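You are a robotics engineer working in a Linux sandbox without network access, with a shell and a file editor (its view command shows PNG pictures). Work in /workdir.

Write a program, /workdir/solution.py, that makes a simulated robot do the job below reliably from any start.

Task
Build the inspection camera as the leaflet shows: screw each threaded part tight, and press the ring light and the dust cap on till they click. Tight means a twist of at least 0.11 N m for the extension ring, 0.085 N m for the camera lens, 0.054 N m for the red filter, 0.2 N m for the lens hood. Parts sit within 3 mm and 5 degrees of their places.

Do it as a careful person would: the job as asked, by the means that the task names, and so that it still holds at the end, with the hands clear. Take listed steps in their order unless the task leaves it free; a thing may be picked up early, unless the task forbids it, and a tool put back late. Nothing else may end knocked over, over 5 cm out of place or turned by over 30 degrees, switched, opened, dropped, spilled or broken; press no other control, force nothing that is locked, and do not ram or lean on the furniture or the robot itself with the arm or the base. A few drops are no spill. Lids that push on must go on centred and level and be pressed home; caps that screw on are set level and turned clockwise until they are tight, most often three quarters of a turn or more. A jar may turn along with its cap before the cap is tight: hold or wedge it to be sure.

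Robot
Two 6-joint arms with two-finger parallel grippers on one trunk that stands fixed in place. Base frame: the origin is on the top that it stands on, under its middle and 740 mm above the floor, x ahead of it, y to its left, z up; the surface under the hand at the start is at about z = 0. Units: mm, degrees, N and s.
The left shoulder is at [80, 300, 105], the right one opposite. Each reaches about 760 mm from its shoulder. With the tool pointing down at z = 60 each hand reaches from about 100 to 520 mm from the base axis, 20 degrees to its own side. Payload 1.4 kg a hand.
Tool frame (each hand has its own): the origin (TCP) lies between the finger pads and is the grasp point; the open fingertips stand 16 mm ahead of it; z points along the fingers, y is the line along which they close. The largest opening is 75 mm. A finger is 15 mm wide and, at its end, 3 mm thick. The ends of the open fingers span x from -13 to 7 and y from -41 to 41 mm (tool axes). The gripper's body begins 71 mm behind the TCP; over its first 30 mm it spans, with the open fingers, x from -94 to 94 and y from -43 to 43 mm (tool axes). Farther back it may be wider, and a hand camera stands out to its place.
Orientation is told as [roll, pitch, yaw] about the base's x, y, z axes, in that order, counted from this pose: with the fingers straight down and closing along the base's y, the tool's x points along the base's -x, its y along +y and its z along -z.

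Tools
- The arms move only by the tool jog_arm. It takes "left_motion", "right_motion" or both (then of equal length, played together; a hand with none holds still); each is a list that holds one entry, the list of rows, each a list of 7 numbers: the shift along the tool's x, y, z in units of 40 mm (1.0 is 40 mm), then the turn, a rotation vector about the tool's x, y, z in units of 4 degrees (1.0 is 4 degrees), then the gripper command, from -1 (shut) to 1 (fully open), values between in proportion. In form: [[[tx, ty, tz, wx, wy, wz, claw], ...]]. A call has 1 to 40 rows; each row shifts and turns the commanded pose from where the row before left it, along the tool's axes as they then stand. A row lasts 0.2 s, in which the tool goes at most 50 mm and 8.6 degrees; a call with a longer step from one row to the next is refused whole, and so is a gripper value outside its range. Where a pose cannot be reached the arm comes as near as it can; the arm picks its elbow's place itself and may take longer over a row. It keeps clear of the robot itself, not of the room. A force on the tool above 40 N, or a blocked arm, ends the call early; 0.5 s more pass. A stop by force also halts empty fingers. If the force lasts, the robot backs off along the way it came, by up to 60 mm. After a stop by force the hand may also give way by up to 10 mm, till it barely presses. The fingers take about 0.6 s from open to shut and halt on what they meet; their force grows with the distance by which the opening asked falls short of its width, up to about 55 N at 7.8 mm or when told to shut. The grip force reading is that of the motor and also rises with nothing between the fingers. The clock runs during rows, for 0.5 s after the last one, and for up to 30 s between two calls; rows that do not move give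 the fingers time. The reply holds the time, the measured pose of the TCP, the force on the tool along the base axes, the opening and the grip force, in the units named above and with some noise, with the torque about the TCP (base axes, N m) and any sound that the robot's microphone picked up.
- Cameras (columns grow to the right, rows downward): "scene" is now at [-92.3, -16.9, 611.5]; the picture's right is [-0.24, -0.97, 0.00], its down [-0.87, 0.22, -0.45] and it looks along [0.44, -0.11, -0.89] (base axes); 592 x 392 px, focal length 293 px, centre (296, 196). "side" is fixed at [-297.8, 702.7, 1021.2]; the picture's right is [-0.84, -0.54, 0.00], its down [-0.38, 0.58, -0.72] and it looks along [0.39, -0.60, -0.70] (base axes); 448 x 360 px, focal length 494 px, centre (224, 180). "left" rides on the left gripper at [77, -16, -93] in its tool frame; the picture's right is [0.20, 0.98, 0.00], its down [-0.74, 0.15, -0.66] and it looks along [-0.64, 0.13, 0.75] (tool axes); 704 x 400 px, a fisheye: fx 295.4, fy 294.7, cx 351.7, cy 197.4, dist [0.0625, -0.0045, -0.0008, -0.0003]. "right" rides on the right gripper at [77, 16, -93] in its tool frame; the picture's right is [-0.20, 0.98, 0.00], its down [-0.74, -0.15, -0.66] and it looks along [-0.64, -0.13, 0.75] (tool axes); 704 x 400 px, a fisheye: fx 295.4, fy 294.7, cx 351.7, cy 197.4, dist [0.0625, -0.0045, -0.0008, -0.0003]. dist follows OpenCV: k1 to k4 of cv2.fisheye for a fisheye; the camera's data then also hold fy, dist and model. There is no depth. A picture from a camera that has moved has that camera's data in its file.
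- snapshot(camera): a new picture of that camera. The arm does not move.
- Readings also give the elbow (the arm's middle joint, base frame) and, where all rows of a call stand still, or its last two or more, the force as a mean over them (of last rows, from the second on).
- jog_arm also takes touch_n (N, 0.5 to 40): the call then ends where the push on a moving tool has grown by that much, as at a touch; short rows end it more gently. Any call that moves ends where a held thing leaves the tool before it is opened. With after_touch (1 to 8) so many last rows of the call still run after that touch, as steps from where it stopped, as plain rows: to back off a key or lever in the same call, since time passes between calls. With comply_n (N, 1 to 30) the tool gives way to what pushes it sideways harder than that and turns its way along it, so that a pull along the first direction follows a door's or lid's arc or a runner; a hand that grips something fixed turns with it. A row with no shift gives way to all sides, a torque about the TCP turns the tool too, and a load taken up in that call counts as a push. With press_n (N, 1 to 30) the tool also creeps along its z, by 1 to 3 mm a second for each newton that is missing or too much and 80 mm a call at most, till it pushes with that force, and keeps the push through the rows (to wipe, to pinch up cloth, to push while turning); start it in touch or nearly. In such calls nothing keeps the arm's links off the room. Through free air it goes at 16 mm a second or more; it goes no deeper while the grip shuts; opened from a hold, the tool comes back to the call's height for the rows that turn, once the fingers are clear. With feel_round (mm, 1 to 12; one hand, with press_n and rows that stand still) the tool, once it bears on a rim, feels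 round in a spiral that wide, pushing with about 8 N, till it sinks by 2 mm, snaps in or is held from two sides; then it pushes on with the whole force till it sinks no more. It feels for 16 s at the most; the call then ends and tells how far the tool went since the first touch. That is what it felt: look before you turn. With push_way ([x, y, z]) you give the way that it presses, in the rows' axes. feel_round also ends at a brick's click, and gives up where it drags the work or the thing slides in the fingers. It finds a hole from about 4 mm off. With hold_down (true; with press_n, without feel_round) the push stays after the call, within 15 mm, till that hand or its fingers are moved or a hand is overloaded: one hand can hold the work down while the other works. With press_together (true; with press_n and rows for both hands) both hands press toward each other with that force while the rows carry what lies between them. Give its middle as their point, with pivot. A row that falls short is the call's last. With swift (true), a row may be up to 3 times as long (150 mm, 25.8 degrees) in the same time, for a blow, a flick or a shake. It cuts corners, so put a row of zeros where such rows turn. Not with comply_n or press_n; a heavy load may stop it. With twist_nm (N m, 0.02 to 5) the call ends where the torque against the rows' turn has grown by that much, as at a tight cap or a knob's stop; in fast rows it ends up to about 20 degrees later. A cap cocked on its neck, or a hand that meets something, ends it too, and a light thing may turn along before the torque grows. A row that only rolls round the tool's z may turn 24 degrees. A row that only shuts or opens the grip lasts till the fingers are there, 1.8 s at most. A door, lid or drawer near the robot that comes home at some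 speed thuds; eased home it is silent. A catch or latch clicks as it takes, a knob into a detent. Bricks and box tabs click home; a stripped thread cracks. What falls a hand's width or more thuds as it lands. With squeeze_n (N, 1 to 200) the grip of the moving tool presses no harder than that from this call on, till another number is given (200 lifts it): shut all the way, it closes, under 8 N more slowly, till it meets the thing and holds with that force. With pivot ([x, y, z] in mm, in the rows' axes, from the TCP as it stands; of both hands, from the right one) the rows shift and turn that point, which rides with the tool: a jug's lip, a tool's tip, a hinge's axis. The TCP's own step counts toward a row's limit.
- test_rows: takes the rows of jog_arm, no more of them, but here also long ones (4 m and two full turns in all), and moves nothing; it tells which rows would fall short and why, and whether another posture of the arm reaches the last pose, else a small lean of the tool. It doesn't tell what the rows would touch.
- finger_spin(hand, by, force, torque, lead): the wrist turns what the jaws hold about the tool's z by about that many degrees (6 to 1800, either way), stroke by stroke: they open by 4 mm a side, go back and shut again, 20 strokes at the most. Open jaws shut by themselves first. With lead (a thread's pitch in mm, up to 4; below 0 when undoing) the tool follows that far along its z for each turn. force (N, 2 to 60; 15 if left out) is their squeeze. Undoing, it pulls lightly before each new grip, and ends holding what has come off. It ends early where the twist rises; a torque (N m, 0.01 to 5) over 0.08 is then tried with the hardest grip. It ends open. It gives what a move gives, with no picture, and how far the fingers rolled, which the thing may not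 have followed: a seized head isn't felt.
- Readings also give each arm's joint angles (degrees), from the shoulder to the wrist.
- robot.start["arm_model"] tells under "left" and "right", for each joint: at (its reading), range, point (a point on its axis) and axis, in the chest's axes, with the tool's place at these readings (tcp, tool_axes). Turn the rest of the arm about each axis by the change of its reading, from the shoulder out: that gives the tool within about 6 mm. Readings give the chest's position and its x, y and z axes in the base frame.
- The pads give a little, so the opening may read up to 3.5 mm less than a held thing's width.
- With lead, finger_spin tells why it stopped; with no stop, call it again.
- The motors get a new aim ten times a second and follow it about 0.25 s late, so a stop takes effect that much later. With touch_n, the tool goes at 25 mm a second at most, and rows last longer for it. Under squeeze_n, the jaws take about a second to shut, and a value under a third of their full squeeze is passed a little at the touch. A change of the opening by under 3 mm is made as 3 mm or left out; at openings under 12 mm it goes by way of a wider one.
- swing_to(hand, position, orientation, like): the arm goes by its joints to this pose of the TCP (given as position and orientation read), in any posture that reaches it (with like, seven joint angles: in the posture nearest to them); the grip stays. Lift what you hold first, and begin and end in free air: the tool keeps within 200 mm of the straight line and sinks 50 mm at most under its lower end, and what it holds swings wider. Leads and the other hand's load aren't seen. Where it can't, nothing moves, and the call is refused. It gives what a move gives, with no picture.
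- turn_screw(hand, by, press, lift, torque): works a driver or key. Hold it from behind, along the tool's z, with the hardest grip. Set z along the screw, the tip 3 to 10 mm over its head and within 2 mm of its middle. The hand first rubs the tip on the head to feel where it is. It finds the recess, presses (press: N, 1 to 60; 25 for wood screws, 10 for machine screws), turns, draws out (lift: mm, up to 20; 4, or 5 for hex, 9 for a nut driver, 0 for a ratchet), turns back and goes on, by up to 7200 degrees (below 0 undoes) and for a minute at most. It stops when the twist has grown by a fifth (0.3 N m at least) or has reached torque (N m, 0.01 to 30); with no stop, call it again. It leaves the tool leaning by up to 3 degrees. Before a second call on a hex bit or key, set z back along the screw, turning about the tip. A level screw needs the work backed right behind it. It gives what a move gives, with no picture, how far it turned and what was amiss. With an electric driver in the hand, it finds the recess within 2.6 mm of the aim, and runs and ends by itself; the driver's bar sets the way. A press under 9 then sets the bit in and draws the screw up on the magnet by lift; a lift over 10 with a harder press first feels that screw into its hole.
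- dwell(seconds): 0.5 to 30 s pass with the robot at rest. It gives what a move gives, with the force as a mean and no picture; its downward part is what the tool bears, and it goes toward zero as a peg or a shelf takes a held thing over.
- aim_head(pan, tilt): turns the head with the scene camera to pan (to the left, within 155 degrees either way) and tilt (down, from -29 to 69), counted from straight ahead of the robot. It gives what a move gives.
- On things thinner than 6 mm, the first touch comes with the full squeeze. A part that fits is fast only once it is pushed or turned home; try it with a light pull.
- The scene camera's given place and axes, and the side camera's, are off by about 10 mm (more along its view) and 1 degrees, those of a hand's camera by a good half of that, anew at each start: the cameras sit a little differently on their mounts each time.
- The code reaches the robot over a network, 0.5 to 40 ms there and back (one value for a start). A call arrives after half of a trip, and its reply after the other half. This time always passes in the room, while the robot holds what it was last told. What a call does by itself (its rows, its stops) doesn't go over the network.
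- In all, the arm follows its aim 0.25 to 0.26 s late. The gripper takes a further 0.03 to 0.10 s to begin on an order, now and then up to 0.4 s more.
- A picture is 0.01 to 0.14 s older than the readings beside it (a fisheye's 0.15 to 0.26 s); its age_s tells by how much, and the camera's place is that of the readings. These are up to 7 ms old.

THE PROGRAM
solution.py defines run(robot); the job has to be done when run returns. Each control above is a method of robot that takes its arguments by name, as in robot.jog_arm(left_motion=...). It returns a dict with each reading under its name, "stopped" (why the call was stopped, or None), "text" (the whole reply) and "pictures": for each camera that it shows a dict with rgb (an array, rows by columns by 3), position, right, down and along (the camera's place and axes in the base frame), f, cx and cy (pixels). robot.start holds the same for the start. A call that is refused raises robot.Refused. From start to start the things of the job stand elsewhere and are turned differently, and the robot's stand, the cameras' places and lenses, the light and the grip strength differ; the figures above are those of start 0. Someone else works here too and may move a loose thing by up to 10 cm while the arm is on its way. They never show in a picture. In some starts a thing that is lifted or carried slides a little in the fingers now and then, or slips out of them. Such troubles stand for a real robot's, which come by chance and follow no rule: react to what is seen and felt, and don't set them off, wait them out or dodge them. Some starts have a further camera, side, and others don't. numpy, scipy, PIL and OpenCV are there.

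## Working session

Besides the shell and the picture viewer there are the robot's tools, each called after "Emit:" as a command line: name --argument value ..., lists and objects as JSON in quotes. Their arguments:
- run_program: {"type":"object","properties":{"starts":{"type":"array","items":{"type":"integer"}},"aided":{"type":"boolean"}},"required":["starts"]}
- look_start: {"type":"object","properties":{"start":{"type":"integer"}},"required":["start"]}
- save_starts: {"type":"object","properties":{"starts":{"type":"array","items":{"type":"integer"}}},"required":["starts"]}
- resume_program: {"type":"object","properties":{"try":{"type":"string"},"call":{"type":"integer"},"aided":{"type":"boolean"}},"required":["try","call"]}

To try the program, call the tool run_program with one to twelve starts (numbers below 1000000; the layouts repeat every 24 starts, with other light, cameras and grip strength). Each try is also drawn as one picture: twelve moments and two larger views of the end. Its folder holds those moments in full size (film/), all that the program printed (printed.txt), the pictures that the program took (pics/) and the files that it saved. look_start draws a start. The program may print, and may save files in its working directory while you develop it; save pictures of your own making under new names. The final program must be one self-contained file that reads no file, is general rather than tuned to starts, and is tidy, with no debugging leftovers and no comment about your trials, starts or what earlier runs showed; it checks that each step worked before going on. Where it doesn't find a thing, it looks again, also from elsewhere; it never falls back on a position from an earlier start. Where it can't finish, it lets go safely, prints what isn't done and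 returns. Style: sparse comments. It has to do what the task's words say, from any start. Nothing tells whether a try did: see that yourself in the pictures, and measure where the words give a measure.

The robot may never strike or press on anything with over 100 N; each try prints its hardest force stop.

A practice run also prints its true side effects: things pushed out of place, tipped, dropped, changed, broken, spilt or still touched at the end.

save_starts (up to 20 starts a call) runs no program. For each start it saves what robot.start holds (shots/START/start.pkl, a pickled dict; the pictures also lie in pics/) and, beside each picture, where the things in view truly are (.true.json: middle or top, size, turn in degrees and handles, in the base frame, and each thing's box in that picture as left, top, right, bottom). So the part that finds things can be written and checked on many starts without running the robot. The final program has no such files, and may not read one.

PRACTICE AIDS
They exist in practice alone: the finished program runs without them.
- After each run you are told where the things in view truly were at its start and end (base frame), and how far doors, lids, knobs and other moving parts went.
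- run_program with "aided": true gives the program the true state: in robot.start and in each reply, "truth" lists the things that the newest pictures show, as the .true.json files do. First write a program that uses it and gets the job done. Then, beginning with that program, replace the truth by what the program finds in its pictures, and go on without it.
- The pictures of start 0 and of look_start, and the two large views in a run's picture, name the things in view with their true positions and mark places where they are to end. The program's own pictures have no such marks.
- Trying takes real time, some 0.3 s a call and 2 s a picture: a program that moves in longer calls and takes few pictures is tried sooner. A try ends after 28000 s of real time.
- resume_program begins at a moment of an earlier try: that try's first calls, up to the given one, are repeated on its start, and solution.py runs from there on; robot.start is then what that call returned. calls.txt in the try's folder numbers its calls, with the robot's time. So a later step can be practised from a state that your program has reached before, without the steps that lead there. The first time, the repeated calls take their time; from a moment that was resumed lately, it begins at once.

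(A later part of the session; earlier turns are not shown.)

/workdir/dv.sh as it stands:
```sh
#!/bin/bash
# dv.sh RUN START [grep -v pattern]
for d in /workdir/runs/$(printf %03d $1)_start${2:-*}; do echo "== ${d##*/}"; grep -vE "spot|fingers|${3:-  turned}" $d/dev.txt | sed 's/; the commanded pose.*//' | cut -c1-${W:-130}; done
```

```bash
cd /workdir && cat src/f_bench.py src/g_paths.py
```

```text
# ---------------------------------------------------------------- seeing

SCENE = 'scene'
ON_TABLE = np.array([1, 1, 0, 0, 0, 1.0])
SIDEWAYS = np.array([1, 1, 0, 0, 0, 0.0])
JOSTLE = np.array([2, 2, 0, 0, 0, 5.0])


class Bench:
    """What is known of the arms and the parts, kept up to date from pictures."""

    def __init__(self, robot):
        self.robot, self.belief = robot, Belief()
        self.arms = [Arm(robot, self.belief, hand) for hand in SIDE]
        self.stack, self.placed, self.misses, self.leaflet = {BODY: 0.0}, [], [], None
        self.upset = set()  # parts that may not stand upright
        self.belief.reset(SCENE, [8, 8, 12, 1, 1, 1])

    def base_of(self, part):
        return BODY if part in self.stack else part

    def pose_of(self, part):
        return self.belief.pose(self.base_of(part)) @ pose(self.stack.get(part, 0) * UP)

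    def place_of(self, part):
        return self.pose_of(part)[:3, 3]

    def posts(self, part):
        """Upright cylinders (x, y, radius, top) that enclose a part and what is built on it."""
        T = self.pose_of(part)
        if part is BODY:
            return [(*T[:2, 3], part.reach, 41), (*T[:2, 3], 19, part.height)] + [
                post for upper in self.stack if upper is not BODY for post in self.posts(upper)]
        if part.whole is not part or part in self.upset:
            return [(*T[:2, 3], part.reach + 8, part.height + 5)]
        return [(*T[:2, 3], outer, T[2, 3] + top) for _, outer, _, top in part.tubes]

    def top(self, part=BODY):
        if part is BODY:
            return max(height + upper.height for upper, height in self.stack.items())
        return self.posts(part)[-1][3]

    def parking(self, arm):
        return arm.pointing([230, 430 * SIDE[arm.hand], 140], 0)

    def note_loss(self, part):
        if part in self.placed:
            self.placed.remove(part)
            self.misses.append((part.whole, self.belief.pose(part)[:3, 3]))
        if part is not BODY:
            self.stack.pop(part, None)
            if part.whole is not part or sum(other is part for other, _ in self.misses) > 1:
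                self.upset.add(part.whole)

    def note_shape(self, part, shape, T, spread):
        self.placed[self.placed.index(part)] = shape
        self.belief.reset(shape, spread, T)

    def note_pick(self, arm, part):
        def in_hand():
            T = inverse(arm.tool()) @ self.belief.pose(part)
            return pose(T[:3, 3] * [1, 0, 1], ry(np.degrees(np.arctan2(-T[0, 2], -T[2, 2]))) @ DOWN)

        kept = np.array([1, 0, 1, 0, 1, 0])
        self.belief.derive(part, in_hand, arm.keys + [part], kept, 0.25 + 0.25 * kept)
        arm.holding = part
        self.upset |= {part.whole} - {BODY}

    def note_put(self, arm, part):
        def on_table():
            return levelled(arm.tool() @ self.belief.pose(part))

        self.belief.derive(part, on_table, arm.keys + [part], ON_TABLE, [1.5, 1.5, 0.1, 0.05, 0.05, 2 * bool(part.period)])

    def find_fingers(self, arm):
        """Learns where the hand's camera sits from the outline of the fingers."""
        def expected():
            return inverse(self.belief.pose(arm.mount))

        def model(T):
            return finger_outline(arm.opening)

        for width in (34, WIDEST):
            arm.grip(width)
            picture, doubt = arm.snapshot(), np.diag(np.square([5, 5, 5, 0.6, 0.6, 0.6]))
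            fit = max((Fit(picture, model, search(picture, model, pose(nearer * UP) @ expected(), doubt), doubt)
                       for nearer in (-18, -9, 0, 9, 18)), key=lambda fit: fit.support)
            self.belief.observe(expected, [arm.mount], fit.pose, fit.information, 100)
            log('fingers', fit.support, self.belief.numbers(arm.mount))

    def seen_from(self, arm, part):
        """The pose of part in the arm's camera as a function of the belief, and what it depends on."""
        if part is arm.holding:
            return lambda: inverse(self.belief.pose(arm.mount)) @ self.belief.pose(part), [arm.mount, part]
        return lambda: inverse(arm.camera()) @ self.belief.pose(part), arm.keys + [part]

    def sight(self, arm, picture, part, reach=0.0, ignoring=None):
        """Seeks part within reach of where it is believed to be: True if it is there, None if that is unclear."""
        expected, keys = self.seen_from(arm, part)
        guess = expected()
        others = [(other, self.seen_from(arm, other)[0]()) for other in self.placed if other is not part]
        others += [(upper, T @ pose(height * UP)) for other, T in others if other is BODY 
                   for upper, height in self.stack.items() if height]
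        others = [(other, T) for other, T in others if length(T[:3, 3]) < length(guess[:3, 3]) + 30
                  and unit(T[:3, 3]) @ unit(guess[:3, 3]) > 0.75]

        def model(T):
            return stack_outline(self.stack if part is BODY else {part: 0}, T, others, ignoring)

        known = self.belief.doubt(expected, keys)
        doubt = known + np.diag(np.square((1 + reach / 3) * SIDEWAYS))
        leeway = doubt + np.diag(np.square([0.5, 0.5, 0.5, 0.3, 0.3, 3]))
        fit = Fit(picture, model, guess, leeway, (4, 3, 2, 2))
        if fit.support < 0.88 and fit.count > 15:
            start = search(picture, model, guess, doubt, range(-42, 43, 6) if part.period else [0])
            fit = max(fit, Fit(picture, model, start, leeway, (4, 4, 3, 2, 2)), key=lambda fit: fit.support)
        shift = gap(guess, fit.pose)
        tracked = length(shift[:2]) < 4 and known[:2, :2].max() < 16
        seen = fit.count > 30 and fit.support > (0.45 if part.whole is not part else 0.58 if tracked or part is BODY else 0.78)
        taken = False
        if seen:
            information = fit.information / (1 + 8 * max(0.0, 0.85 - fit.support)) ** 2
            self.belief.loosen(part, shift * [0, 0, 0, 0, 0, bool(part.period)])
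            taken = self.belief.observe(expected, keys, fit.unbiased, information, 20)
            if not taken:
                self.belief.loosen(part, length(shift[:2]) * SIDEWAYS)
                taken = self.belief.observe(expected, keys, fit.unbiased, information / 10, 30)
        log_fit(picture, part, model, fit, taken, self.belief)
        if taken or seen and tracked:
            return True
        return False if fit.count > 90 and fit.support < 0.33 else None

    def watch_load(self, arm, picture):
        """Follows the held part, which may have slid in the fingers."""
        part = arm.holding
        expected, keys = self.seen_from(arm, part)
        doubt = np.diag(np.square([1.5, 0.3, 2, 0.3, 2, 1]))

        def model(T):
            return stack_outline(self.stack if part is BODY else {part: 0}, T)

        fit = Fit(picture, model, expected(), doubt / 2, (4, 3, 2))
        if fit.support < 0.65:
            starts = [search(picture, model, expected() @ pose(-slide * UP), doubt)
                      for slide in np.arange(0, part.height - part.grip, 4)]
            slid = max((Fit(picture, model, start, doubt) for start in starts), key=lambda fit: fit.support)
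            fit = slid if slid.support > max(0.7, fit.support + 0.22) else fit
        taken = False
        if fit.support > 0.6:
            shift = gap(expected(), fit.pose) * [1, 0, 1, 0, 1, 0]
            self.belief.loosen(part, shift * (length(shift * [1, 0, 1, 0, 0.5, 0]) > 1.5))
            taken = self.belief.observe(expected, keys, fit.pose, fit.information / 2, 60)
        log_fit(picture, part, model, fit, taken, self.belief)

    def view(self, arm):
        picture = arm.snapshot()
        mask_fingers(picture, self.belief.pose(arm.mount), arm.opening)
        return picture

    def look(self, arm, target, reach=6.0, ignoring=None):
        """Checks every part in the hand's view, and above all the target."""
        picture = self.view(arm)
        if arm.holding and tilt(self.belief.pose(arm.holding)) < 35:
            self.watch_load(arm, picture)
        for part in [part for part in self.placed if part not in (target, arm.holding, *self.upset)]:
            centre = self.seen_from(arm, part)[0]()[:3, 3]
            if length(centre) < 290 and picture.shows(picture.project(centre)):
                if self.sight(arm, picture, part) is False and not self.sight(arm, picture, part, 25):
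                    log('GONE', tru(part))
                    self.note_loss(part)
        doubtful = [ignoring] + [part for part in list(self.stack)[1:][-1:] if target is BODY and part is not ignoring]
        if target is not arm.holding and not any(self.sight(arm, picture, target, r, part)
                                                 for r in (reach, 25) for part in doubtful):
            raise Lost(target)
        return picture

    def measure(self, arm, part):
        """How far part is from its seat on the camera, as a nudge; None if it is not on the camera."""
        picture = self.look(arm, BODY, ignoring=part)
        base, doubt = self.seen_from(arm, BODY)[0](), np.diag(np.square([3, 3, 2, 3, 3, 1]))
        below = {other: height for other, height in self.stack.items() if other is not part}
        seat, rim = base @ pose(part.seat * UP), max(height + other.height for other, height in below.items())

        def model(T):
            return stack_outline({part: 0}, T, [(other, base @ pose(height * UP)) for other, height in below.items()])

        fits = [Fit(picture, model, seat, doubt / 4, (3, 2, 2))]
        for rise in np.arange(0, rim - part.seat + 4, 4) if fits[0].support < 0.85 else ():
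            fits.append(Fit(picture, model, search(picture, model, seat @ pose(rise * UP), doubt), doubt))
        fit = max(fits, key=lambda fit: fit.support + 0.08 * (fit is fits[0]))
        log_fit(picture, part, model, fit, True, self.belief)
        log('measured', part.name, fit.support, gap(seat, fit.pose))
        return gap(seat, fit.pose) if fit.support > 0.65 else None

    def judge(self, part, views):
        """Finds which way up a part lies, from some (picture, camera pose)."""
        def match(shape, yaw):
            model, fits = partial(stack_outline, {shape: 0}), []
            T = pose(self.place_of(part), rz(yaw))
            for (picture, camera), reach in zip(views, (10, 3, 3)):
                start = search(picture, model, inverse(camera) @ T, np.diag(np.square(reach * SIDEWAYS)))
                fits.append(Fit(picture, model, start, np.diag(np.square([2, 2, 1, 0.5, 0.5, 8])), (4, 3, 2, 2)))
                T = levelled(camera @ fits[-1].pose)
            support = np.mean([fit.support for fit in fits])
            return (support - 0.3) * np.sqrt(np.mean([fit.count for fit in fits])), support, shape, T

        score, support, _, T = match(Fallen(part, 0), 0)
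        matches = [(1.12 * score, support, part, T), match(ON_HEAD[part], 0)]
        matches += [match(ON_SIDE[part], yaw) for yaw in range(0, 360, 20)]
        _, support, shape, T = max(matches, key=lambda match: match[0])
        log('judged', part.name, getattr(shape, 'pitch', 0), support, np.array([m[0] for m in matches[:2]] + [max(m[0] for m in matches[2:])]), tru(part))
        if support < 0.45:
            raise Lost(part)
        self.note_shape(part, shape, T, [3, 3, 0.1, 0.05, 0.05, 3 * bool(shape.period)])
        self.upset.remove(part)

    def scan(self, picture, camera, keys, wanted, leniency=1.0):
        """Searches the whole picture for the wanted parts; camera gives its pose from the belief."""
        colours, eye = colour_maps(picture), camera()
        x, y = np.moveaxis(apply(inverse(self.leaflet), TABLE)[..., :2], -1, 0)
        allowed = np.float32(((x < 0) | (np.abs(y) > 250)) & (TABLE[..., 0] > -70) & (np.abs(TABLE[..., 1] + 30) < 500))
        sheet = [(x, y, 0) for x in (-4, 160) for y in np.linspace(-225, 225, 9)]
        paint_out(colours, picture, eye, apply(self.leaflet, sheet), 0.55)
        paint_out(colours, picture, eye, drum(0 * UP, 50, 55))
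        for arm in self.arms:
            paint_out(colours, picture, eye, arm.foot + [(x, y, 0) for x in (-38, 38) for y in (-102, 102)])
            if SCENE in keys:
                paint_out(colours, picture, eye, apply(arm.tool(), hand_points(WIDEST) * 1.2 + 15 * UP))
        for part in sorted(RINGS, key=lambda part: (part in wanted, part in self.upset)):
            if part in wanted:
                misses = sum(length(TABLE - place) < 35 for other, place in self.misses if other is part)
                weights = leniency * allowed * 0.65 ** misses
                place = spot(colours, picture, eye, RINGS[part], weights)
                if place is None and part in self.upset:
                    place = spot(colours, picture, eye, (0.25, part.radius, 2.1 * part.radius, (0, part.radius, 'any')), weights)
                if place is None:
                    continue
                self.belief.reset(part, [100, 100, 0.1, 0.05, 0.05, 25 * (part is BODY)], pose(place))
                ray, information = unit(place - eye[:3, 3]), np.zeros((6, 6))
                information[:3, :3] = (np.eye(3) - np.outer(ray, ray)) / 2.5 ** 2
                self.belief.observe(lambda: inverse(camera()) @ self.belief.pose(part), keys + [part],
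                                    inverse(eye) @ pose(place), information)
                self.placed.append(part)
            if part in self.placed and all(part is not arm.holding for arm in self.arms):
                for x, y, radius, top in self.posts(part):
                    paint_out(colours, picture, eye, drum([x, y, 0], radius + 3, top))

# ---------------------------------------------------------------- keeping clear

def hand_points(opening):
    points = [(x, y, z) for x in np.linspace(-94, 94, 9) for y in (-43, 0, 43) for z in (-68, -105)]
    points += [(x, y, z) for x in (-80, -10) for y in (-35, 35) for z in (-140, -180)]
    for z, back, thickness in ((FINGERTIP, -4, 3), (3, -16, 5), (-11, -31, 8), (-26, -49, 14), (-41, -66, 20),
                               (-60, -88, 30)):
        for share in np.linspace(0, 1, 2 + int(-back / 16)):
            points += [(7 + share * (back - 7), side * (opening / 2 + (1 - share) * thickness), z) for side in (-1, 1)]
        points += [(7, side * opening / 2, z) for side in (-1, 1)]
    return np.array(points)


def load_points(part, held, slide=0.0):
    corners = apply(held, part.corners)
    return np.vstack([hand_points(part.width), corners, corners + slide * UP])


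def off_posts(points, posts):
    """Distance from the nearest of some upright cylinders (x, y, radius, top)."""
    return np.maximum(length(points[:, None, :2] - posts[:, :2]) - posts[:, 2], points[:, 2:] - posts[:, 3]).min()


def off_pole(points):
    return np.hypot(points[:, 0] + 0.22 * (points[:, 2] - 50), points[:, 1]).min() - 26


def crossings(start, end):
    """Ways between two (radius, bearing, z, roll, lean) that rise, cross by at most one stop, and sink."""
    lowest, ways = max(start[2], end[2]), [[start, end]]
    for z in [lowest] + [z for z in (95, 120, 145, 170) if z > lowest + 8]:
        stops = [np.array([radius, bearing, z, roll, 0]) for radius in (190, 250, 310) for roll in (start[3], end[3])
                 for bearing in np.linspace(start[1], end[1], 3)]
        for rise, sink in ((z, z), (z, end[2]), (start[2], z), (start[2], end[2])):
            for nearest in (0, 180):
                first, last = (np.r_[max(s[0], nearest), s[1], level, s[3:]] for s, level in ((start, rise), (end, sink)))
                ways += [[start, first, last, end]] + [[start, first, stop, last, end] for stop in stops]
    ways = dict.fromkeys(tuple(tuple(next(stops)) for _, stops in groupby(way, lambda stop: tuple(stop.round()))) for way in ways)
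    return sorted(ways, key=lambda way: length(np.diff(way, axis=0) * [1, 5, 1, 1, 1]).sum())


class Space:
    """The free room for one hand, given as points in its tool frame."""

    def __init__(self, bench, arm, points, without=()):
        self.arm, self.points, self.leaflet = arm, points, inverse(bench.leaflet)
        self.feet = [other.foot for other in bench.arms]
        posts = [(0, 0, 50, 55), (0, 0, 36, 105)]
        posts += [(*other.foot[:2], 45, 120) if other is arm else (*other.foot[:2], 90, 450) for other in bench.arms]
        for part in bench.placed:
            if part not in without and all(part is not other.holding for other in bench.arms):
                posts += bench.posts(part)
        if BODY not in bench.placed and len(bench.stack) > 2:
            posts.append((*bench.place_of(BODY)[:2], 130, bench.top()))
        self.posts = np.array(posts, float)
        self.guarded = np.array([(0, 0, 59, 147)] + [(x, y, *size) for x, y, _ in self.feet for size in ((80, 126), (49, 400))])

    def room(self, T):
        """How far the hand at T is from other things, and from where the robot may hold it off itself."""
        q = self.arm.joints(T)
        if joint_room(q) < 2.5:
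            return np.array([-100, -100])
        points, read = apply(T, self.points), apply(forward(self.arm.hand, q), self.points)
        x, y, z = apply(self.leaflet, points).T
        leaflet = np.maximum(0.45 * z - 0.89 * x - 4, np.abs(y) - 225).min()
        plate = (np.abs(read[:, None] - self.feet) - [52, 117, 80]).max(-1).min()
        return np.array([min(off_posts(points, self.posts), off_pole(points), leaflet, z[self.points[:, 2] < 0].min()),
                         min(off_posts(read, self.guarded), off_pole(read), plate)])

    def least(self, poses):
        return np.min([self.room(T) for T in poses], axis=0)

    def polar(self, T):
        offset = T[:3, 3] - self.arm.foot
        roll, lean = self.arm.stance(T)
        return np.array([length(offset[:2]), heading(offset), offset[2], np.clip(roll, -119, 119), lean])

    def pose_at(self, radius, bearing, z, roll, lean):
        return self.arm.raised(self.arm.pointing(self.arm.foot + rz(bearing) @ [radius, 0, z], roll, lean))

    def leg(self, a, b, needed):
        """Poses from a to b round the arm's foot, closer together where there is less room; None if there is too little."""
        rows = max(length((b - a)[:3] / [20, 4, 20]), length((b - a)[3:]) / 7, abs((b - a)[1:4:2].sum()) / 7, 0.1)
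        poses, done, pace = [], 0.0, 0.4
        while done < rows:
            done = done + pace if done + 1.3 * pace < rows else rows
            poses.append(self.pose_at(*(a + (b - a) * done / rows)))
            room = self.room(poses[-1])
            if (room < needed(poses[-1])).any():
                return None
            pace = np.clip(room[0] / 22, 0.25, 1)
        return poses

    def routes(self, T, clearance=14):
        """Ways to T, the shortest first, that keep the clearance wherever their ends allow it."""
        start, end, tight = self.polar(self.arm.tool()), self.polar(T), clearance < 14
        ends = [(P, self.room(P) - [1.5, 1 + 2 * tight]) for P in (self.pose_at(*start), T)]

        def needed(P):
            return np.min([(clearance, -8 * tight)] + [np.maximum(room + 0.25 * length((P - at)[:2, 3]), -60)
                                                       for at, room in ends], axis=0)

        leg = cache(lambda a, b: self.leg(np.array(a), np.array(b), needed))
        for way in crossings(start, end):
            legs = list(zip(way, way[1:] or way))
            if ends[1][1][0] > 0 and all(leg(a, b) for a, b in legs):
                yield [step for a, b in legs for step in leg(a, b)][:-1] + [T]
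```

```bash
cd /workdir && cat src/h_hands.py
```

```text
# ---------------------------------------------------------------- handling the parts

STROKE = 108.0
LEAN = 40.0
PAD = 5.0  # from the fingertips back to the middle of a hold
# Places to search from: bearing outward and radius from the arm's foot, and roll.
VIEWS = ((-20, 170, -100), (-70, 200, -60), (-45, 270, 0), (0, 270, 0), (20, 170, 100), (55, 190, 100))


def jaw_gap(part):
    return min(WIDEST, part.width + 22)


class Hands(Bench):
    """Finds, picks up and sets down parts, with one arm at work at a time."""

    def __init__(self, robot):
        super().__init__(robot)
        self.active, self.surveyed, self.offered, self.setbacks = None, [], None, 0

    def choose(self, arm):
        if self.active not in (None, arm):
            self.retire()
        self.active = arm

    def space(self, arm, slide=0.0):
        if arm.holding:
            return Space(self, arm, load_points(arm.holding, self.belief.pose(arm.holding), slide))
        return Space(self, arm, hand_points(max(arm.width, arm.opening)))

    def route(self, arm, T):
        """A way to T; if possible, one that stays clear even if the load slides down."""
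        slide = arm.holding.height - arm.holding.grip if arm.holding else 0
        for slide, clearance in dict.fromkeys([(slide, 14), (0, 14), (0, 10), (0, 5)]):
            space = self.space(arm, slide)
            for way in islice(space.routes(T, clearance), 6):
                if space.least(way)[1] > 50 * self.setbacks or arm.allows(way):
                    return way
        raise Trouble('there is no clear way')

    def travel(self, arm, T):
        self.choose(arm)
        arm.follow(self.route(arm, T))
        if (np.abs(arm.aim - arm.q) > 1.6 * FRICTION + 0.7).any() and arm.holding is not BODY:
            log('resync', arm.aim - arm.q)
            arm.swing(arm.q)

    def retire(self):
        arm = self.active
        if arm:
            self.travel(arm, self.parking(arm))
            arm.swing(arm.q)
        self.active = None

    def missing(self):
        known = [part.whole for part in self.placed] + [self.offered]
        return [part for part in PARTS if self.base_of(part) is part and part not in known]

    def scan_with_head(self, pan, leniency):
        self.robot.aim_head(pan=pan, tilt=58 if pan else 62)
        picture = Picture(self.robot.snapshot(camera=SCENE)['pictures'][SCENE])
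        if self.leaflet is None:
            self.leaflet = spot_leaflet(colour_maps(picture), picture, picture.given)[1]
        self.scan(picture, lambda: picture.given @ self.belief.pose(SCENE), [SCENE], self.missing(), leniency)

    def scan_with_hand(self, arm):
        picture, wanted = self.view(arm), self.missing()
        self.scan(picture, arm.camera, arm.keys, wanted, 5)
        for part in wanted:
            if part in self.placed and part not in self.upset and not self.sight(arm, picture, part, 15):
                self.placed.remove(part)

    def find(self):
        """Looks for the parts whose places are unknown: with the head, then with each hand from several places."""
        for leniency in (1, 2.5):
            self.retire()
            for pan in (0, -35, 35):
                self.scan_with_head(pan, leniency)
                if not self.missing():
                    return
            for arm, (bearing, radius, roll) in [(arm, view) for views in (VIEWS[:1], VIEWS[1:]) for arm in self.arms for view in views]:
                side = SIDE[arm.hand]
                T = arm.pointing(arm.foot + rz(side * bearing) @ [radius, 0, 135], side * roll)
                if (self.space(arm).room(T) > (14, 0)).all():
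                    self.travel(arm, T)
                    self.scan_with_hand(arm)
                    if self.missing() and (bearing, radius, roll) == VIEWS[0]:
                        self.scan_with_head(35 * side, leniency)
                    if not self.missing():
                        return
        raise Trouble('not found: ' + ', '.join(part.name for part in self.missing()))

    def survey(self, arm):
        """Looks at one part from three sides, which shows how the arm's readings are off."""
        if arm in self.surveyed:
            return
        space = Space(self, arm, hand_points(WIDEST))

        def views(part):
            return [arm.pointing(self.place_of(part) + max(z, self.top(part) + 35) * UP, roll)
                    for z, roll in ((125, 0), (100, -90), (100, 90))]

        part = min(self.placed, key=lambda part: abs(length(self.place_of(part) - arm.foot) - 270) + self.top(part)
                   - 20 * min(*space.least(views(part)), 20))
        for k in range(3):
            if (space.room(views(part)[k]) > (12, 0)).all():
                self.travel(arm, views(part)[k])
                self.look(arm, part)
        self.surveyed.append(arm)

    def gripping(self, arm, part, T, roll, lean=0.0):
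        """The tool pose that has the fingers on a part at T, square to its sides if it is not round."""
        height = max(part.grip, self.top() - 82) if part is BODY else part.grip
        point = apply(T, (height + PAD) * UP)
        if part.period:
            roll += wrap(heading(T[:3, 0]) - heading(point - arm.foot) - roll, min(part.period, 180))
        return arm.pointing(point, roll, lean) @ pose((PAD - FINGERTIP) * UP)

    def best_of(self, arm, part, options, rise):
        """Of some (cost, tool pose), the best that leaves the open hand room from rise above it on, or None."""
        space, ranked = Space(self, arm, hand_points(jaw_gap(part)), [part]), []
        for cost, T in options:
            way = [pose(z * UP) @ T for z in (rise, rise / 2, 0)]
            if space.room(T)[0] > 3:
                room, own = space.least(way)
                if room > 3 and own > -45:
                    ranked.append((cost - min(room, 16) - min(own, 6) / 3, own, way))
        for _, own, way in sorted(ranked, key=lambda entry: entry[0])[:6]:
            if own > 5 + 50 * self.setbacks:
                return way[-1]
            self.choose(arm)
            approach = next(space.routes(way[0]), None) or next(space.routes(way[0], 10), None)
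            around = [pose(rz(angle) @ [5 + min(self.setbacks, 3), 0, -2]) @ way[-1] for angle in (0, 90, 180, 270)]
            if approach and arm.allows(approach, way + around):
                return way[-1]
        return None

    def grasp(self, arm, part, T, leans=(0,)):
        """The best stance for picking up a part at T, or None."""
        rolls = np.arange(-135, 136, 90) if part.period else np.arange(-STROKE, STROKE + 1, 12)
        options = [(abs(roll - STROKE) / 100 + abs(lean) / 5, self.gripping(arm, part, T, roll, lean))
                   for roll in rolls for lean in leans]
        if part is ON_SIDE.get(part.whole):
            options = [(cost, tool) for cost, tool in options[1:3] if tool[:3, 2] @ T[:3, 0] < 0.1]
        best = self.best_of(arm, part, options, max(45, (self.top() if part is BODY else part.height) - part.grip + 10))
        return None if best is None else arm.stance(best @ pose((FINGERTIP - PAD) * UP))

    def reach_for(self, arm, part, stance):
        """Lowers the open hand round the part, looking on the way whether it is still there."""
        self.survey(arm)
        base = self.base_of(part)

        def goal(rise):
            return arm.raised(self.gripping(arm, part, self.pose_of(part), *stance), rise)

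        def check(slack):
            self.look(arm, base, slack)
            if length((goal(0) - arm.tool())[:2, 3]) > slack or self.missing():
                raise Trouble('something has been moved')

        arm.width, clear = jaw_gap(part), self.top(part) + 7 + FINGERTIP - goal(0)[2, 3]
        self.travel(arm, goal(max(clear + 22, 65)))
        check(20)
        arm.move(goal(clear), 12)
        arm.settle(goal(clear), across=2, along=3)
        check(6)
        arm.move(goal(1), 6)
        check(6)
        arm.settle(goal(0), across=1.0)

    def shut_on(self, arm, part, squeeze=200.0):
        arm.grip(0, squeeze)
        if abs(arm.opening + 1 - part.width) > 3:
            log('bad grip', arm.opening)
            raise Lost(part)

    def pick(self, arm, part, stance):
        self.reach_for(arm, part, stance)
        self.shut_on(arm, part, 200 if part is BODY else 45)
        self.note_pick(arm, part)
        log('picked', part.name, arm.hand, *stance, arm.opening)
        arm.move(arm.raised(arm.tool(), 25), 10)
        self.look(arm, part)

    def carrying(self, arm, place, roll):
        """The tool pose that stands the held part upright with its foot at place."""
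        held = self.belief.pose(arm.holding)
        lean = np.clip(np.degrees(np.arctan2(held[0, 2], -held[2, 2])), -LEAN, LEAN)
        return arm.pointing(place, roll, lean) @ pose(-held[:3, 3])

    def foot(self, arm):
        return apply(arm.tool(), self.belief.pose(arm.holding)[:3, 3])

    def set_down(self, arm, place, roll):
        part = arm.holding

        def above(height):
            T = self.carrying(arm, place, roll)
            return pose((height - apply(T, load_points(part, self.belief.pose(part)))[:, 2].min()) * UP) @ T

        self.travel(arm, arm.raised(above(25)))
        self.look(arm, part)
        arm.move(above(6), 10)
        arm.move(above(-1), 2)
        arm.follow([arm.tool()], push=6)
        level = (arm.tool() @ self.belief.pose(part) @ part.lie)[2, 2] > 0.995
        self.note_put(arm, part)
        self.let_go(arm, part)
        if level:
            self.look(arm, part)
            self.upset.discard(part)
        else:
            self.note_shape(part, part.whole, self.belief.pose(part), 10 * SIDEWAYS)

    def let_go(self, arm, part):
        arm.holding = None
        arm.relax()
        arm.grip(jaw_gap(part))
        arm.move(arm.raised(arm.tool(), self.top(part) + FINGERTIP + 16 - arm.tool()[2, 3]), 8)

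    def free_places(self, part, gap):
        posts = np.array([post for other in self.placed if other is not part for post in self.posts(other)]).reshape(-1, 4)
        return [place for place in TABLE[125:247:8, 104:467:8].reshape(-1, 3)
                if (length(place[:2] - posts[:, :2]) > part.reach + posts[:, 2] + gap).all()]

    def open_places(self, part, near):
        """Places within easy reach, the roomiest and nearest first."""
        return [place for gap in (50, 35, 20) for place in sorted(self.free_places(part, gap), key=lambda at: length(at - near))
                if 190 < min(length(place - arm.foot) for arm in self.arms) < 380]

    def carry(self, part, places, tipped=None):
        """Takes part to the first of the places where one hand can put it, leaning the hand if it has to.

        To leave it tipped, the hand leans one way to pick it up and the other way to set it down."""
        arms = sorted(self.arms, key=lambda arm: length(self.place_of(part) - arm.foot))
        for leans in ((LEAN,), (-LEAN,)) if tipped else ((0,), (15, -15, 30, -30)):
            stances = [(arm, stance) for arm in arms for stance in [self.grasp(arm, part, self.pose_of(part), leans)] if stance]
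            for place in places() if stances else ():
                for arm, (roll, lean) in stances:
                    there = self.grasp(arm, tipped or part, pose(place, rz(heading(place - arm.foot) + 100)),
                                       [-lean if tipped else lean])
                    if there:
                        self.pick(arm, part, (roll, lean))
                        if tipped:
                            holds = [self.belief.pose(part) @ pose(axes=rz(yaw)) @ part.lie @ inverse(tipped.lie) for yaw in (0, 180)]
                            self.note_shape(part, tipped, min(holds, key=lambda T: T[2, 2]), np.ones(6))
                            arm.holding = tipped
                        self.set_down(arm, place, there[0])
                        log('carried', part.name, arm.hand, place)
                        return True
        return False

    def examine(self, part):
        place, views = self.place_of(part), []
        for arm in sorted(self.arms, key=lambda arm: abs(length(place - arm.foot) - 300)):
            for roll in (-70, 0, 70, 105, -105):
                T = arm.raised(arm.pointing(place + (62 + 2 * part.radius) * UP, roll))
                if len(views) < 3 and (self.space(arm).room(T) > (14, 0)).all():
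                    arm.width = WIDEST
                    self.travel(arm, T)
                    views.append((self.view(arm), arm.camera()))
                    log('VIEW', part.name, arm.hand)
        if not views:
            raise Lost(part)
        self.judge(part, views)

    def stand_up(self, part):
        """Tips a fallen part by a quarter turn, or else turns it to where a hand can do that."""
        places = partial(self.open_places, part, self.place_of(part))
        if not (self.carry(part, places, ON_SIDE[part.whole] if part.pitch == 180 else part.whole) or self.carry(part, places)):
            raise Lost(part)
```

```bash
cd /workdir && cat src/j_job.py devlog.py
```

```text
# ---------------------------------------------------------------- the job

THREAD = 1050.0  # degrees until a thread begins to bind
EASY_PUSH = 9


class Job(Hands):
    def __init__(self, robot):
        super().__init__(robot)
        self.todo, self.seated, self.turned = list(PARTS[1:]), False, 0.0

    def stroke(self, arm, part, place):
        """The widest span of rolls in which the arm can fit part to a body at place, highest first."""
        space = Space(self, arm, hand_points(jaw_gap(part)), [BODY, part])
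        above = max(other.seat + other.height for other in PARTS[:PARTS.index(part)])
        low, high = (place + (z + part.grip + FINGERTIP) * UP for z in (part.seat, above + 14))
        spans = [[]]
        for roll in np.arange(STROKE, -STROKE - 1, -18):
            if space.least([arm.pointing(at, roll) for at in (low, low + 4 * UP if spans[-1] else high)]).min() > 0:
                spans[-1].append(roll)
            else:
                spans.append([])
        span = max(spans, key=len)
        return (span[0], span[-1]) if len(span) > (5 if part.twist else 2) else None

    def seat_body(self, must_move):
        """Moves the body to where the hands work well and the fewest parts need handing over."""
        here, loose = self.place_of(BODY), [self.place_of(part) for part in self.placed if part is not BODY]

        def cost(place):
            builders = [arm for arm in self.arms if 185 < length(place - arm.foot) < 352]
            handed = sum(all(length(other - arm.foot) > 440 for arm in builders) for other in loose)
            crowding = sum(max(0, 110 - length(self.place_of(part) - place)) / 40
                           for part in self.placed if part not in (BODY, EXTENSION, LENS))
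            return (handed + crowding * (1 + 9 * must_move) + 20 * (not builders) + max(0, 185 - length(place)) / 30
                    + (place is not here) + length(place - here) / 400)

        def suitable():
            for place in sorted(self.free_places(BODY, 12) + [here] * (not must_move), key=cost):
                if any(all(self.stroke(arm, part, place) for part in self.todo) for arm in self.arms):
                    yield place

        if next(suitable(), here) is not here:
            return self.carry(BODY, lambda: (place for place in suitable() if length(place - here) > 15))
        return False

    def over(self, arm, roll, height, aside=0.0):
        return self.carrying(arm, self.place_of(BODY) + (self.top() + height) * UP + aside, roll)

    def check_offer(self, arm, reach):
        part, place = arm.holding, self.place_of(BODY)
        self.look(arm, BODY, reach)
        held = self.belief.pose(part)
        if length(self.place_of(BODY) - place) > 25:
            raise Trouble('the camera body has been moved')
        if held[2, 3] > part.grip + FINGERTIP + 6 or tilt(held) > 6:
            raise Trouble(f'the {part.name} has slid in the fingers')

    def present(self, arm, roll):
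        """Brings the held part beside the camera and then over it."""
        across = self.over(arm, roll, 0)[:3, 1]
        sides = [arm.raised(self.over(arm, roll, 0, side * across), 20) for side in (-62, 62)]
        sides = [T for T in sides if (self.space(arm).room(T) > (8, 0)).all()]
        if sides:
            self.travel(arm, min(sides, key=lambda T: length(T[:3, 3] - arm.foot)))
            self.check_offer(arm, 15)
        self.travel(arm, arm.raised(self.over(arm, roll, 0), 18))
        self.check_offer(arm, 6)

    def stir(self, arm, height, radius, twist):
        """Circles the held part under a light push; turning it meanwhile lets it slide into its seat."""
        roll, centre = arm.stance()[0], self.place_of(BODY) + min(height, self.foot(arm)[2]) * UP
        arm.follow([self.carrying(arm, centre + rz(60 * k) @ [share * radius, 0, 0], roll - twist * (k + 1) / 9)
                    for k, share in enumerate([0.5] + [1] * 6 + [0.5, 0])], push=4)
        st(self, arm, arm.holding, 'stirred')

    def insert(self, arm, part, roll):
        """Centres the held part and lowers it into its seat; it is lifted again if it ends up on the rim."""
        top = self.top()
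        for radius in (1.2, 2.2, 3.2):
            arm.move(self.over(arm, roll, 8), 6)
            for _ in range(2):
                self.check_offer(arm, 3)
                arm.settle(self.over(arm, roll, 4), self.belief.pose(part)[:3, 3], along=1.8)
            st(self, arm, part, 'over')
            arm.move(self.over(arm, roll, -2), 1.5)
            st(self, arm, part, 'down')
            self.stir(arm, top, radius, 18)
            height = self.foot(arm)[2] - top
            if part.seat > top - 5:
                arm.turn(self.over(arm, roll - 18, height), self.place_of(BODY), 54, 6, EASY_PUSH)
                self.belief.loosen(BODY, JOSTLE)
                self.look(arm, BODY)
                st(self, arm, part, 'deep')
                if length((self.foot(arm) - self.place_of(BODY))[:2]) < 4:
                    break
                arm.turn(arm.tool(), self.foot(arm), -72, 6)
            elif height < -3:
                arm.move(self.over(arm, roll, min(height, part.seat + 3 - top)), 4)
                st(self, arm, part, 'deep')
                self.stir(arm, part.seat + 6, 1.5, 30)
                break
            log('again', self.foot(arm) - self.place_of(BODY))
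        else:
            raise Trouble(f'the {part.name} does not go in')
        arm.holding, self.turned = None, 54.0
        self.placed.remove(part)
        self.stack[part] = part.seat + (4 if part is LIGHT else 1)

    def screw(self, arm, part, first, last):
        """Turns the part stroke by stroke until it twice takes well over the twist asked; the push holds the body."""
        wanted, push, tight = max(0.24, 1.65 * part.twist), EASY_PUSH, 0
        T = arm.tool()
        while tight < 2:
            if self.turned > 1.5 * THREAD:
                self.turned = 0.7 * THREAD
                raise Trouble(f'the {part.name} does not get tight')
            dragged = length((arm.tool() - T)[:2, 3]) > 10
            if arm.stance(T)[0] - last < 12 or dragged:
                T = self.regrip(arm, part, first)
            angle = min(72 if self.turned < THREAD - 72 else 24, arm.stance(T)[0] - last) if push == EASY_PUSH else 11
            centre = self.place_of(BODY)
            arm.turn(T, centre, angle, 6 if angle > 24 else 2, push)
            T, twist = pose(centre, rz(-angle)) @ pose(-centre) @ T, arm.twist()
            self.turned += angle
            self.stack[part] = part.seat + 1
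            st(self, arm, part, '  turned %d p%d tw%.2f' % (self.turned, push, twist))
            tight = tight + 1 if twist > wanted and push > EASY_PUSH else 0
            if not tight:
                push = min(26, push + 6) if twist > 0.14 or dragged else EASY_PUSH
        log('tight after', self.turned)
        if self.turned < 0.6 * THREAD and self.setbacks < 3:
            arm.turn(T, centre, arm.stance(T)[0] - first, 4, EASY_PUSH)
            raise Lost(part)

    def regrip(self, arm, part, roll):
        arm.relax()
        arm.grip(part.width + 16)
        self.belief.loosen(BODY, JOSTLE)
        if length((self.gripping(arm, part, self.pose_of(part), roll) - arm.tool())[:2, 3]) > 5:
            self.look(arm, BODY, 15)
            arm.move(self.gripping(arm, part, self.pose_of(part), arm.stance()[0]), 4)
        now = arm.stance()[0]
        arm.turn(pose(UP) @ self.gripping(arm, part, self.pose_of(part), now), self.place_of(BODY), now - roll, 8)
        self.look(arm, BODY, ignoring=None if part.twist else part)
        arm.settle(self.gripping(arm, part, self.pose_of(part), roll), across=0.9)
        self.shut_on(arm, part)
        return arm.tool()

    def press(self, arm, part):
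        """Pushes harder and harder until the part clicks."""
        T = arm.tool()
        for force in (12, 18, 23, 28, 32, 36):
            if not arm.clicked:
                T[2, 3] = arm.tool()[2, 3] - 1
                arm.follow([T], push=force)
                st(self, arm, part, '  press %d' % force)

    def fasten(self, arm, part, first, last):
        if part is LIGHT:
            self.regrip(arm, part, arm.stance()[0])
        else:
            self.shut_on(arm, part)
        if part.twist:
            self.screw(arm, part, first, last)
        elif part.clicks:
            self.press(arm, part)
        else:
            arm.turn(arm.tool(), self.place_of(BODY), min(20, arm.stance()[0] - last), 4, 6)
        st(self, arm, part, 'done')
        self.stack[part] = part.seat
        self.let_go(arm, part)
        self.belief.loosen(BODY, JOSTLE)
        felt = part.twist or part.clicks and arm.clicked
        if felt:
            self.todo.remove(part)
        off = self.measure(arm, part)
        log('MOUNTED', tru(part, BODY))
        if not felt:
            if off is None or length(off[:2]) > 2.5 or off[2] > 2.5 - part.clicks or length(off[3:5]) > 5:
                raise Lost(part)
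            self.todo.remove(part)

    def seek_on_camera(self, arm, part, roll):
        """A part that got away may have stayed on the camera."""
        self.travel(arm, arm.raised(arm.pointing(self.place_of(BODY) + (self.top() + 25) * UP, roll), 35))
        off, self.offered = self.measure(arm, part), None
        if off is not None and length(off[:2]) < 6 and off[2] < 14:
            self.stack[part], self.offered = part.seat + max(off[2], 0), part
        elif off is not None:
            self.belief.reset(part, [3, 3, 2, 3, 3, 0], self.pose_of(BODY) @ pose(part.seat * UP) @ nudge(off))
            self.placed.append(part)

    def put_aside(self, arm):
        part, here = arm.holding, arm.tool()[:3, 3] * [1, 1, 0]
        for place in self.open_places(part, here):
            stance = self.grasp(arm, part, pose(place), arm.stance(self.carrying(arm, place, 0))[1:])
            if stance:
                return self.set_down(arm, place, stance[0])
        raise Trouble(f'there is no room for the {part.name}')

    def advance(self, part):
        """One step toward having part on the camera."""
        if self.missing():
            return self.find()
        for arm in self.arms:
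            if arm.holding:
                return self.put_aside(arm)
        if not self.seated:
            for arm in self.arms:
                self.survey(arm)
            if not self.missing():
                self.seat_body(must_move=False)
                self.seated = True
            return
        for loose in self.placed:
            if loose in self.upset:
                return self.examine(loose)
            if loose.whole is not loose:
                return self.stand_up(loose)
        body = self.place_of(BODY)
        arms = sorted(self.arms, key=lambda arm: length(self.place_of(part) - arm.foot) + length(body - arm.foot))
        builders = {arm: span for arm in arms for span in [self.stroke(arm, part, body)] if span}
        for arm, (first, last) in builders.items():
            if self.base_of(part) not in self.placed:
                return self.seek_on_camera(arm, part, first)
            if part in self.stack:
                self.reach_for(arm, part, [max(last + 20, first - 90 * (self.setbacks % 2))])
                return self.fasten(arm, part, first, last)
            stance = self.grasp(arm, part, self.pose_of(part))
            if stance:
                self.pick(arm, part, stance)
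                self.offered, arm.clicked = part, False
                self.present(arm, first)
                self.insert(arm, part, first)
                return self.fasten(arm, part, first, last)

        def handy():
            places = [place for place in self.free_places(part, 25) if length(place - body) > 115
                      and any(185 < length(place - arm.foot) < 410 for arm in builders)]
            places.sort(key=lambda place: length(place - self.place_of(part)))
            return (place for place in places if any(self.grasp(arm, part, pose(place)) for arm in builders))

        if builders and self.carry(part, handy):
            return
        if builders and length(self.place_of(part) - body) > 150 or not self.seat_body(must_move=True):
            raise Lost(part)

    def recover(self, trouble):
        """Takes the load off the hand at work and lifts it."""
        if isinstance(trouble, Lost):
            self.note_loss(trouble.part)
        arm = self.active
        if arm and length((arm.tool() - self.parking(arm))[:3, 3]) > 30:
            if not arm.holding:
                arm.relax()
                arm.grip(max(arm.width, jaw_gap(self.todo[0] if self.todo else CAP), arm.opening + 16 * (arm.width == 0)))
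            arm.move(arm.raised(arm.tool(), 60), 8)

    def attempt(self, step):
        """Runs a step; if it goes wrong, brings the robot back to where it can go on."""
        for _ in range(3):
            try:
                return step()
            except (Trouble, self.robot.Refused) as trouble:
                log('TROUBLE', trouble, tru(*self.todo[:1], BODY))
                self.setbacks += 1
                step = partial(self.recover, trouble)

    def wake(self):
        for arm in self.arms:
            arm.swing(arm.joints(self.parking(arm)))
            self.find_fingers(arm)

    def build(self):
        self.wake()
        for part in PARTS[1:]:
            self.setbacks = 0
            for _ in range(24):
                if part in self.todo and self.setbacks < 7:
                    self.attempt(partial(self.advance, part))
            if part in self.todo:
                break
        for arm in self.arms * 2:
            if arm.holding:
                self.attempt(partial(self.put_aside, arm))
        self.attempt(self.retire)
        print('Not mounted: ' + ', '.join(part.name for part in self.todo) if self.todo else 'The camera is built.')

# ---- development only
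import pickle
np.set_printoptions(precision=2,suppress=True,linewidth=220)
STD=('stopped','text','time','chest position','chest axes','head pan, tilt','truth','pictures','arm_model','taken')
REC=None
def fmt(x):
    if isinstance(x,(float,np.floating)): return '%.2f'%x
    if isinstance(x,np.ndarray): return '['+' '.join('%.2f'%v for v in x.ravel())+']'
    return str(x)
LINES=[]
def log(*a): LINES.append(' '.join(['c%d'%len(REC.log) if REC else '']+[fmt(x) for x in a]))
def log_fit(picture,part,model,fit,taken,belief):
    if REC is None: return
    uv=picture.project(apply(fit.pose,model(fit.pose).points))
    e=[e for e in REC.log if e['call']=='snapshot'][-1]
    e.setdefault('fits',[]).append(dict(name=part.name,uv=uv[picture.shows(uv)].astype(np.float32),support=fit.support,count=fit.count,taken=taken,surprise=getattr(belief,'surprise',0),pose=fit.pose))
class Rec:
    def __init__(s,robot):
        s._r=robot;s.start=robot.start;s.Refused=robot.Refused;s.log=[];s.tag='';s.truth={t['name']:t for t in robot.start.get('truth') or []}
    def __getattr__(s,n):
        f=getattr(s._r,n)
        def g(**k):
            try: r=f(**k)
            except s.Refused as e:
                s.log.append(dict(call=n,args=k,tag=s.tag,r={}));log('REFUSED',n,e);raise
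            q=dict(r);q['pictures']={c:{**{k:v for k,v in p.items() if k!='rgb'},'png':cv2.imencode('.png',np.asarray(p['rgb'],np.uint8))[1]} for c,p in r.get('pictures',{}).items()}
            s.log.append(dict(call=n,args=k,tag=s.tag,r=q))
            for t in r.get('truth') or []: s.truth[t['name']]=t
            extra={k:v for k,v in r.items() if k not in STD and not k.startswith(('left_','right_')) and 'allow a turn' not in k}
            if (extra or r.get('stopped')) and n!='test_rows': log('  !',n,(r.get('stopped') or '')[:110],{k:v for k,v in extra.items() if not k.startswith('stopped')} or '')
            return r
        return g
    def save(s): open('dev.txt','w').write('\n'.join(LINES)+'\n');pickle.dump(dict(start=s.start,log=s.log),open('log.pkl','wb'))
def true_pose(t):
    c=np.array(t['centre'],float);R=rz(t['yaw'])
    if t['name']=='camera body': c=c-4.5*R[:,1]
    return pose([c[0],c[1],t['foot_top_z'][0]],R)
def tru(*parts):
    return ' | '.join('%s %s y%d t%d'%(p.name.split()[-1],'%.0f,%.0f,%.0f'%tuple(true_pose(t)[:3,3]),t['yaw'],t['tilt']) for p in parts for t in [REC.truth.get(p.name)] if t)
def run(robot):
    global REC
    REC=Rec(robot)
    try: main(REC)
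    except Exception:
        import traceback;log('CRASH',traceback.format_exc());print('CRASH')
    finally: REC.save()
def st(job,arm,part,tag):
    r=arm.reply;h=arm.hand
    foot=(arm.tool()@job.belief.pose(part)) if arm.holding else arm.tool()
    a,b=(true_pose(REC.truth[p.name])[:3,3] if p.name in REC.truth else np.zeros(3) for p in(part,BODY));g=lambda p,k:REC.truth.get(p.name,{}).get(k,0)
    log(tag,'[%.1f %.1f %.1f]'%tuple(foot[:3,3]-job.place_of(BODY)),'r%.0f'%arm.stance()[0],'F%.0f'%r.get(h+'_mean force',r[h+'_ft_force'])[2],'T',r[h+'_ft_torque'][2],'true %.0f,%.0f,%.0f'%tuple(a-b),'t%d y%d | %.0f,%.0f y%d'%(g(part,'tilt'),wrap(g(part,'yaw')-g(BODY,'yaw')),b[0],b[1],g(BODY,'yaw')))
```

```bash
cd /workdir && W=170 ./dv.sh 24 24 | awk -F'[c ]' '$2>=264' | head -80; head -c 1500 runs/024_start24/printed.txt; ls runs/024_start24 | head
```

```text
c264 VIEW camera lens right
c264 judged camera lens 0 0.95 [8.73 4.41 2.22] lens 361,-69,0 y-12 t0
c264 RESULT 1 lens 361,-69,0 y-12 t0
c280 unsettled [-0.41 -0.75 -3.46]
c281 picked red filter left 108.00 40.00 30.80
c291 carried red filter left [300.00 102.00 0.00]
c293 VIEW red filter left
c295 VIEW red filter left
c297 VIEW red filter left
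c297 judged red filter 180 0.83 [5.41 5.45 1.69] filter 287,85,0 y88 t0
c297 RESULT 0 filter 287,85,0 y88 t0
c303 VIEW red filter left
c305 VIEW red filter left
c307 VIEW red filter left
c307 judged red filter 0 0.75 [5.16 5.13 1.15] filter 287,85,0 y88 t0
c307 RESULT 1 filter 287,85,0 y88 t0
c316 picked ring light right -84.00 40.00 52.90
c326 carried ring light right [316.00 -346.00 0.00]
c328 VIEW ring light right
c330 VIEW ring light right
c332 VIEW ring light right
c332 judged ring light 90 0.65 [0.69 1.69 6.22] light 305,-337,-5 y1 t90
c340 picked ring light right 100.55 40.00 52.70
c350 carried ring light right [268.00 -314.00 0.00]
c352 VIEW ring light right
c354 VIEW ring light right
c356 VIEW ring light right
c356 judged ring light 0 0.62 [6.27 2.81 -0.63] light 269,-307,0 y-117 t0
c356 RESULT 0 light 269,-307,0 y-117 t0
c362 VIEW ring light right
c364 VIEW ring light right
c366 VIEW ring light right
c366 judged ring light 0 0.58 [5.68 1.93 -0.48] light 269,-307,0 y-117 t0
c366 RESULT 1 light 269,-307,0 y-117 t0
c375 picked diffuser ring right -72.00 40.00 47.50
c385 carried diffuser ring right [380.00 -266.00 0.00]
c387 VIEW diffuser ring right
c389 VIEW diffuser ring right
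c391 VIEW diffuser ring right
c391 judged diffuser ring 90 0.98 [-1.97 -1.37 8.94] ring 395,-253,-3 y16 t90
c405 unsettled [-2.06 -0.64 -0.99]
c406 picked diffuser ring right 98.72 40.00 47.00
c416 carried diffuser ring right [380.00 -314.00 0.00]
c418 VIEW diffuser ring right
c420 VIEW diffuser ring right
c422 VIEW diffuser ring right
c422 judged diffuser ring 0 0.93 [10.93 9.80 -0.36] ring 385,-305,0 y60 t0
c422 RESULT 0 ring 385,-305,0 y60 t0
c428 VIEW diffuser ring right
c430 VIEW diffuser ring right
c432 VIEW diffuser ring right
c432 judged diffuser ring 0 0.93 [10.97 9.86 -0.50] ring 385,-305,0 y60 t0
c432 RESULT 1 ring 385,-305,0 y60 t0
c438 TROUBLE the lens hood is not where it was ring 238,180,0 y-82 t0 | body 93,-104,0 y114 t0
c446 tested 16 7 
c455 TROUBLE the lens hood is not where it was ring 238,180,0 y-82 t0 | body 93,-104,0 y114 t0
c459 tested 25 0 
c463 TROUBLE the lens hood is not where it was ring 238,180,0 y-82 t0 | body 93,-104,0 y114 t0
c466 tested 12 0 
c468 VIEW lens hood left
c469 tested 11 0 
c471 VIEW lens hood left
c472 tested 11 0 
c474 VIEW lens hood left
c474 judged lens hood 90 0.30 [-2.73 -2.94 0.00] hood 322,-161,0 y-88 t0
c474 TROUBLE the lens hood is not where it was ring 238,180,0 y-82 t0 | body 93,-104,0 y114 t0
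c477 RESULT 0 hood 322,-161,0 y-88 t0
c481 TROUBLE the lens hood is not where it was ring 238,180,0 y-82 t0 | body 93,-104,0 y114 t0
c483 TROUBLE the lens hood is not where it was ring 238,180,0 y-82 t0 | body 93,-104,0 y114 t0
c485 TROUBLE the lens hood is not where it was ring 238,180,0 y-82 t0 | body 93,-104,0 y114 t0
c487 TROUBLE the lens hood is not where it was ring 238,180,0 y-82 t0 | body 93,-104,0 y114 t0
c487 RESULT 1 hood 322,-161,0 y-88 t0
c503 unsettled [-1.01 -0.29 -3.78]
c504 picked dust cap left -84.00 40.00 20.50
c507 TROUBLE the dust cap is not where it was ring 238,180,0 y-82 t0 | body 93,-104,0 y114 t0
c515 tested 26 0 
c517 VIEW dust cap right
c518 tested 11 0 
c520 VIEW dust cap right
c521 tested 11 0 
calls.txt
dev.txt
film
film.png
log.pkl
pics
printed.txt
solution.py
```

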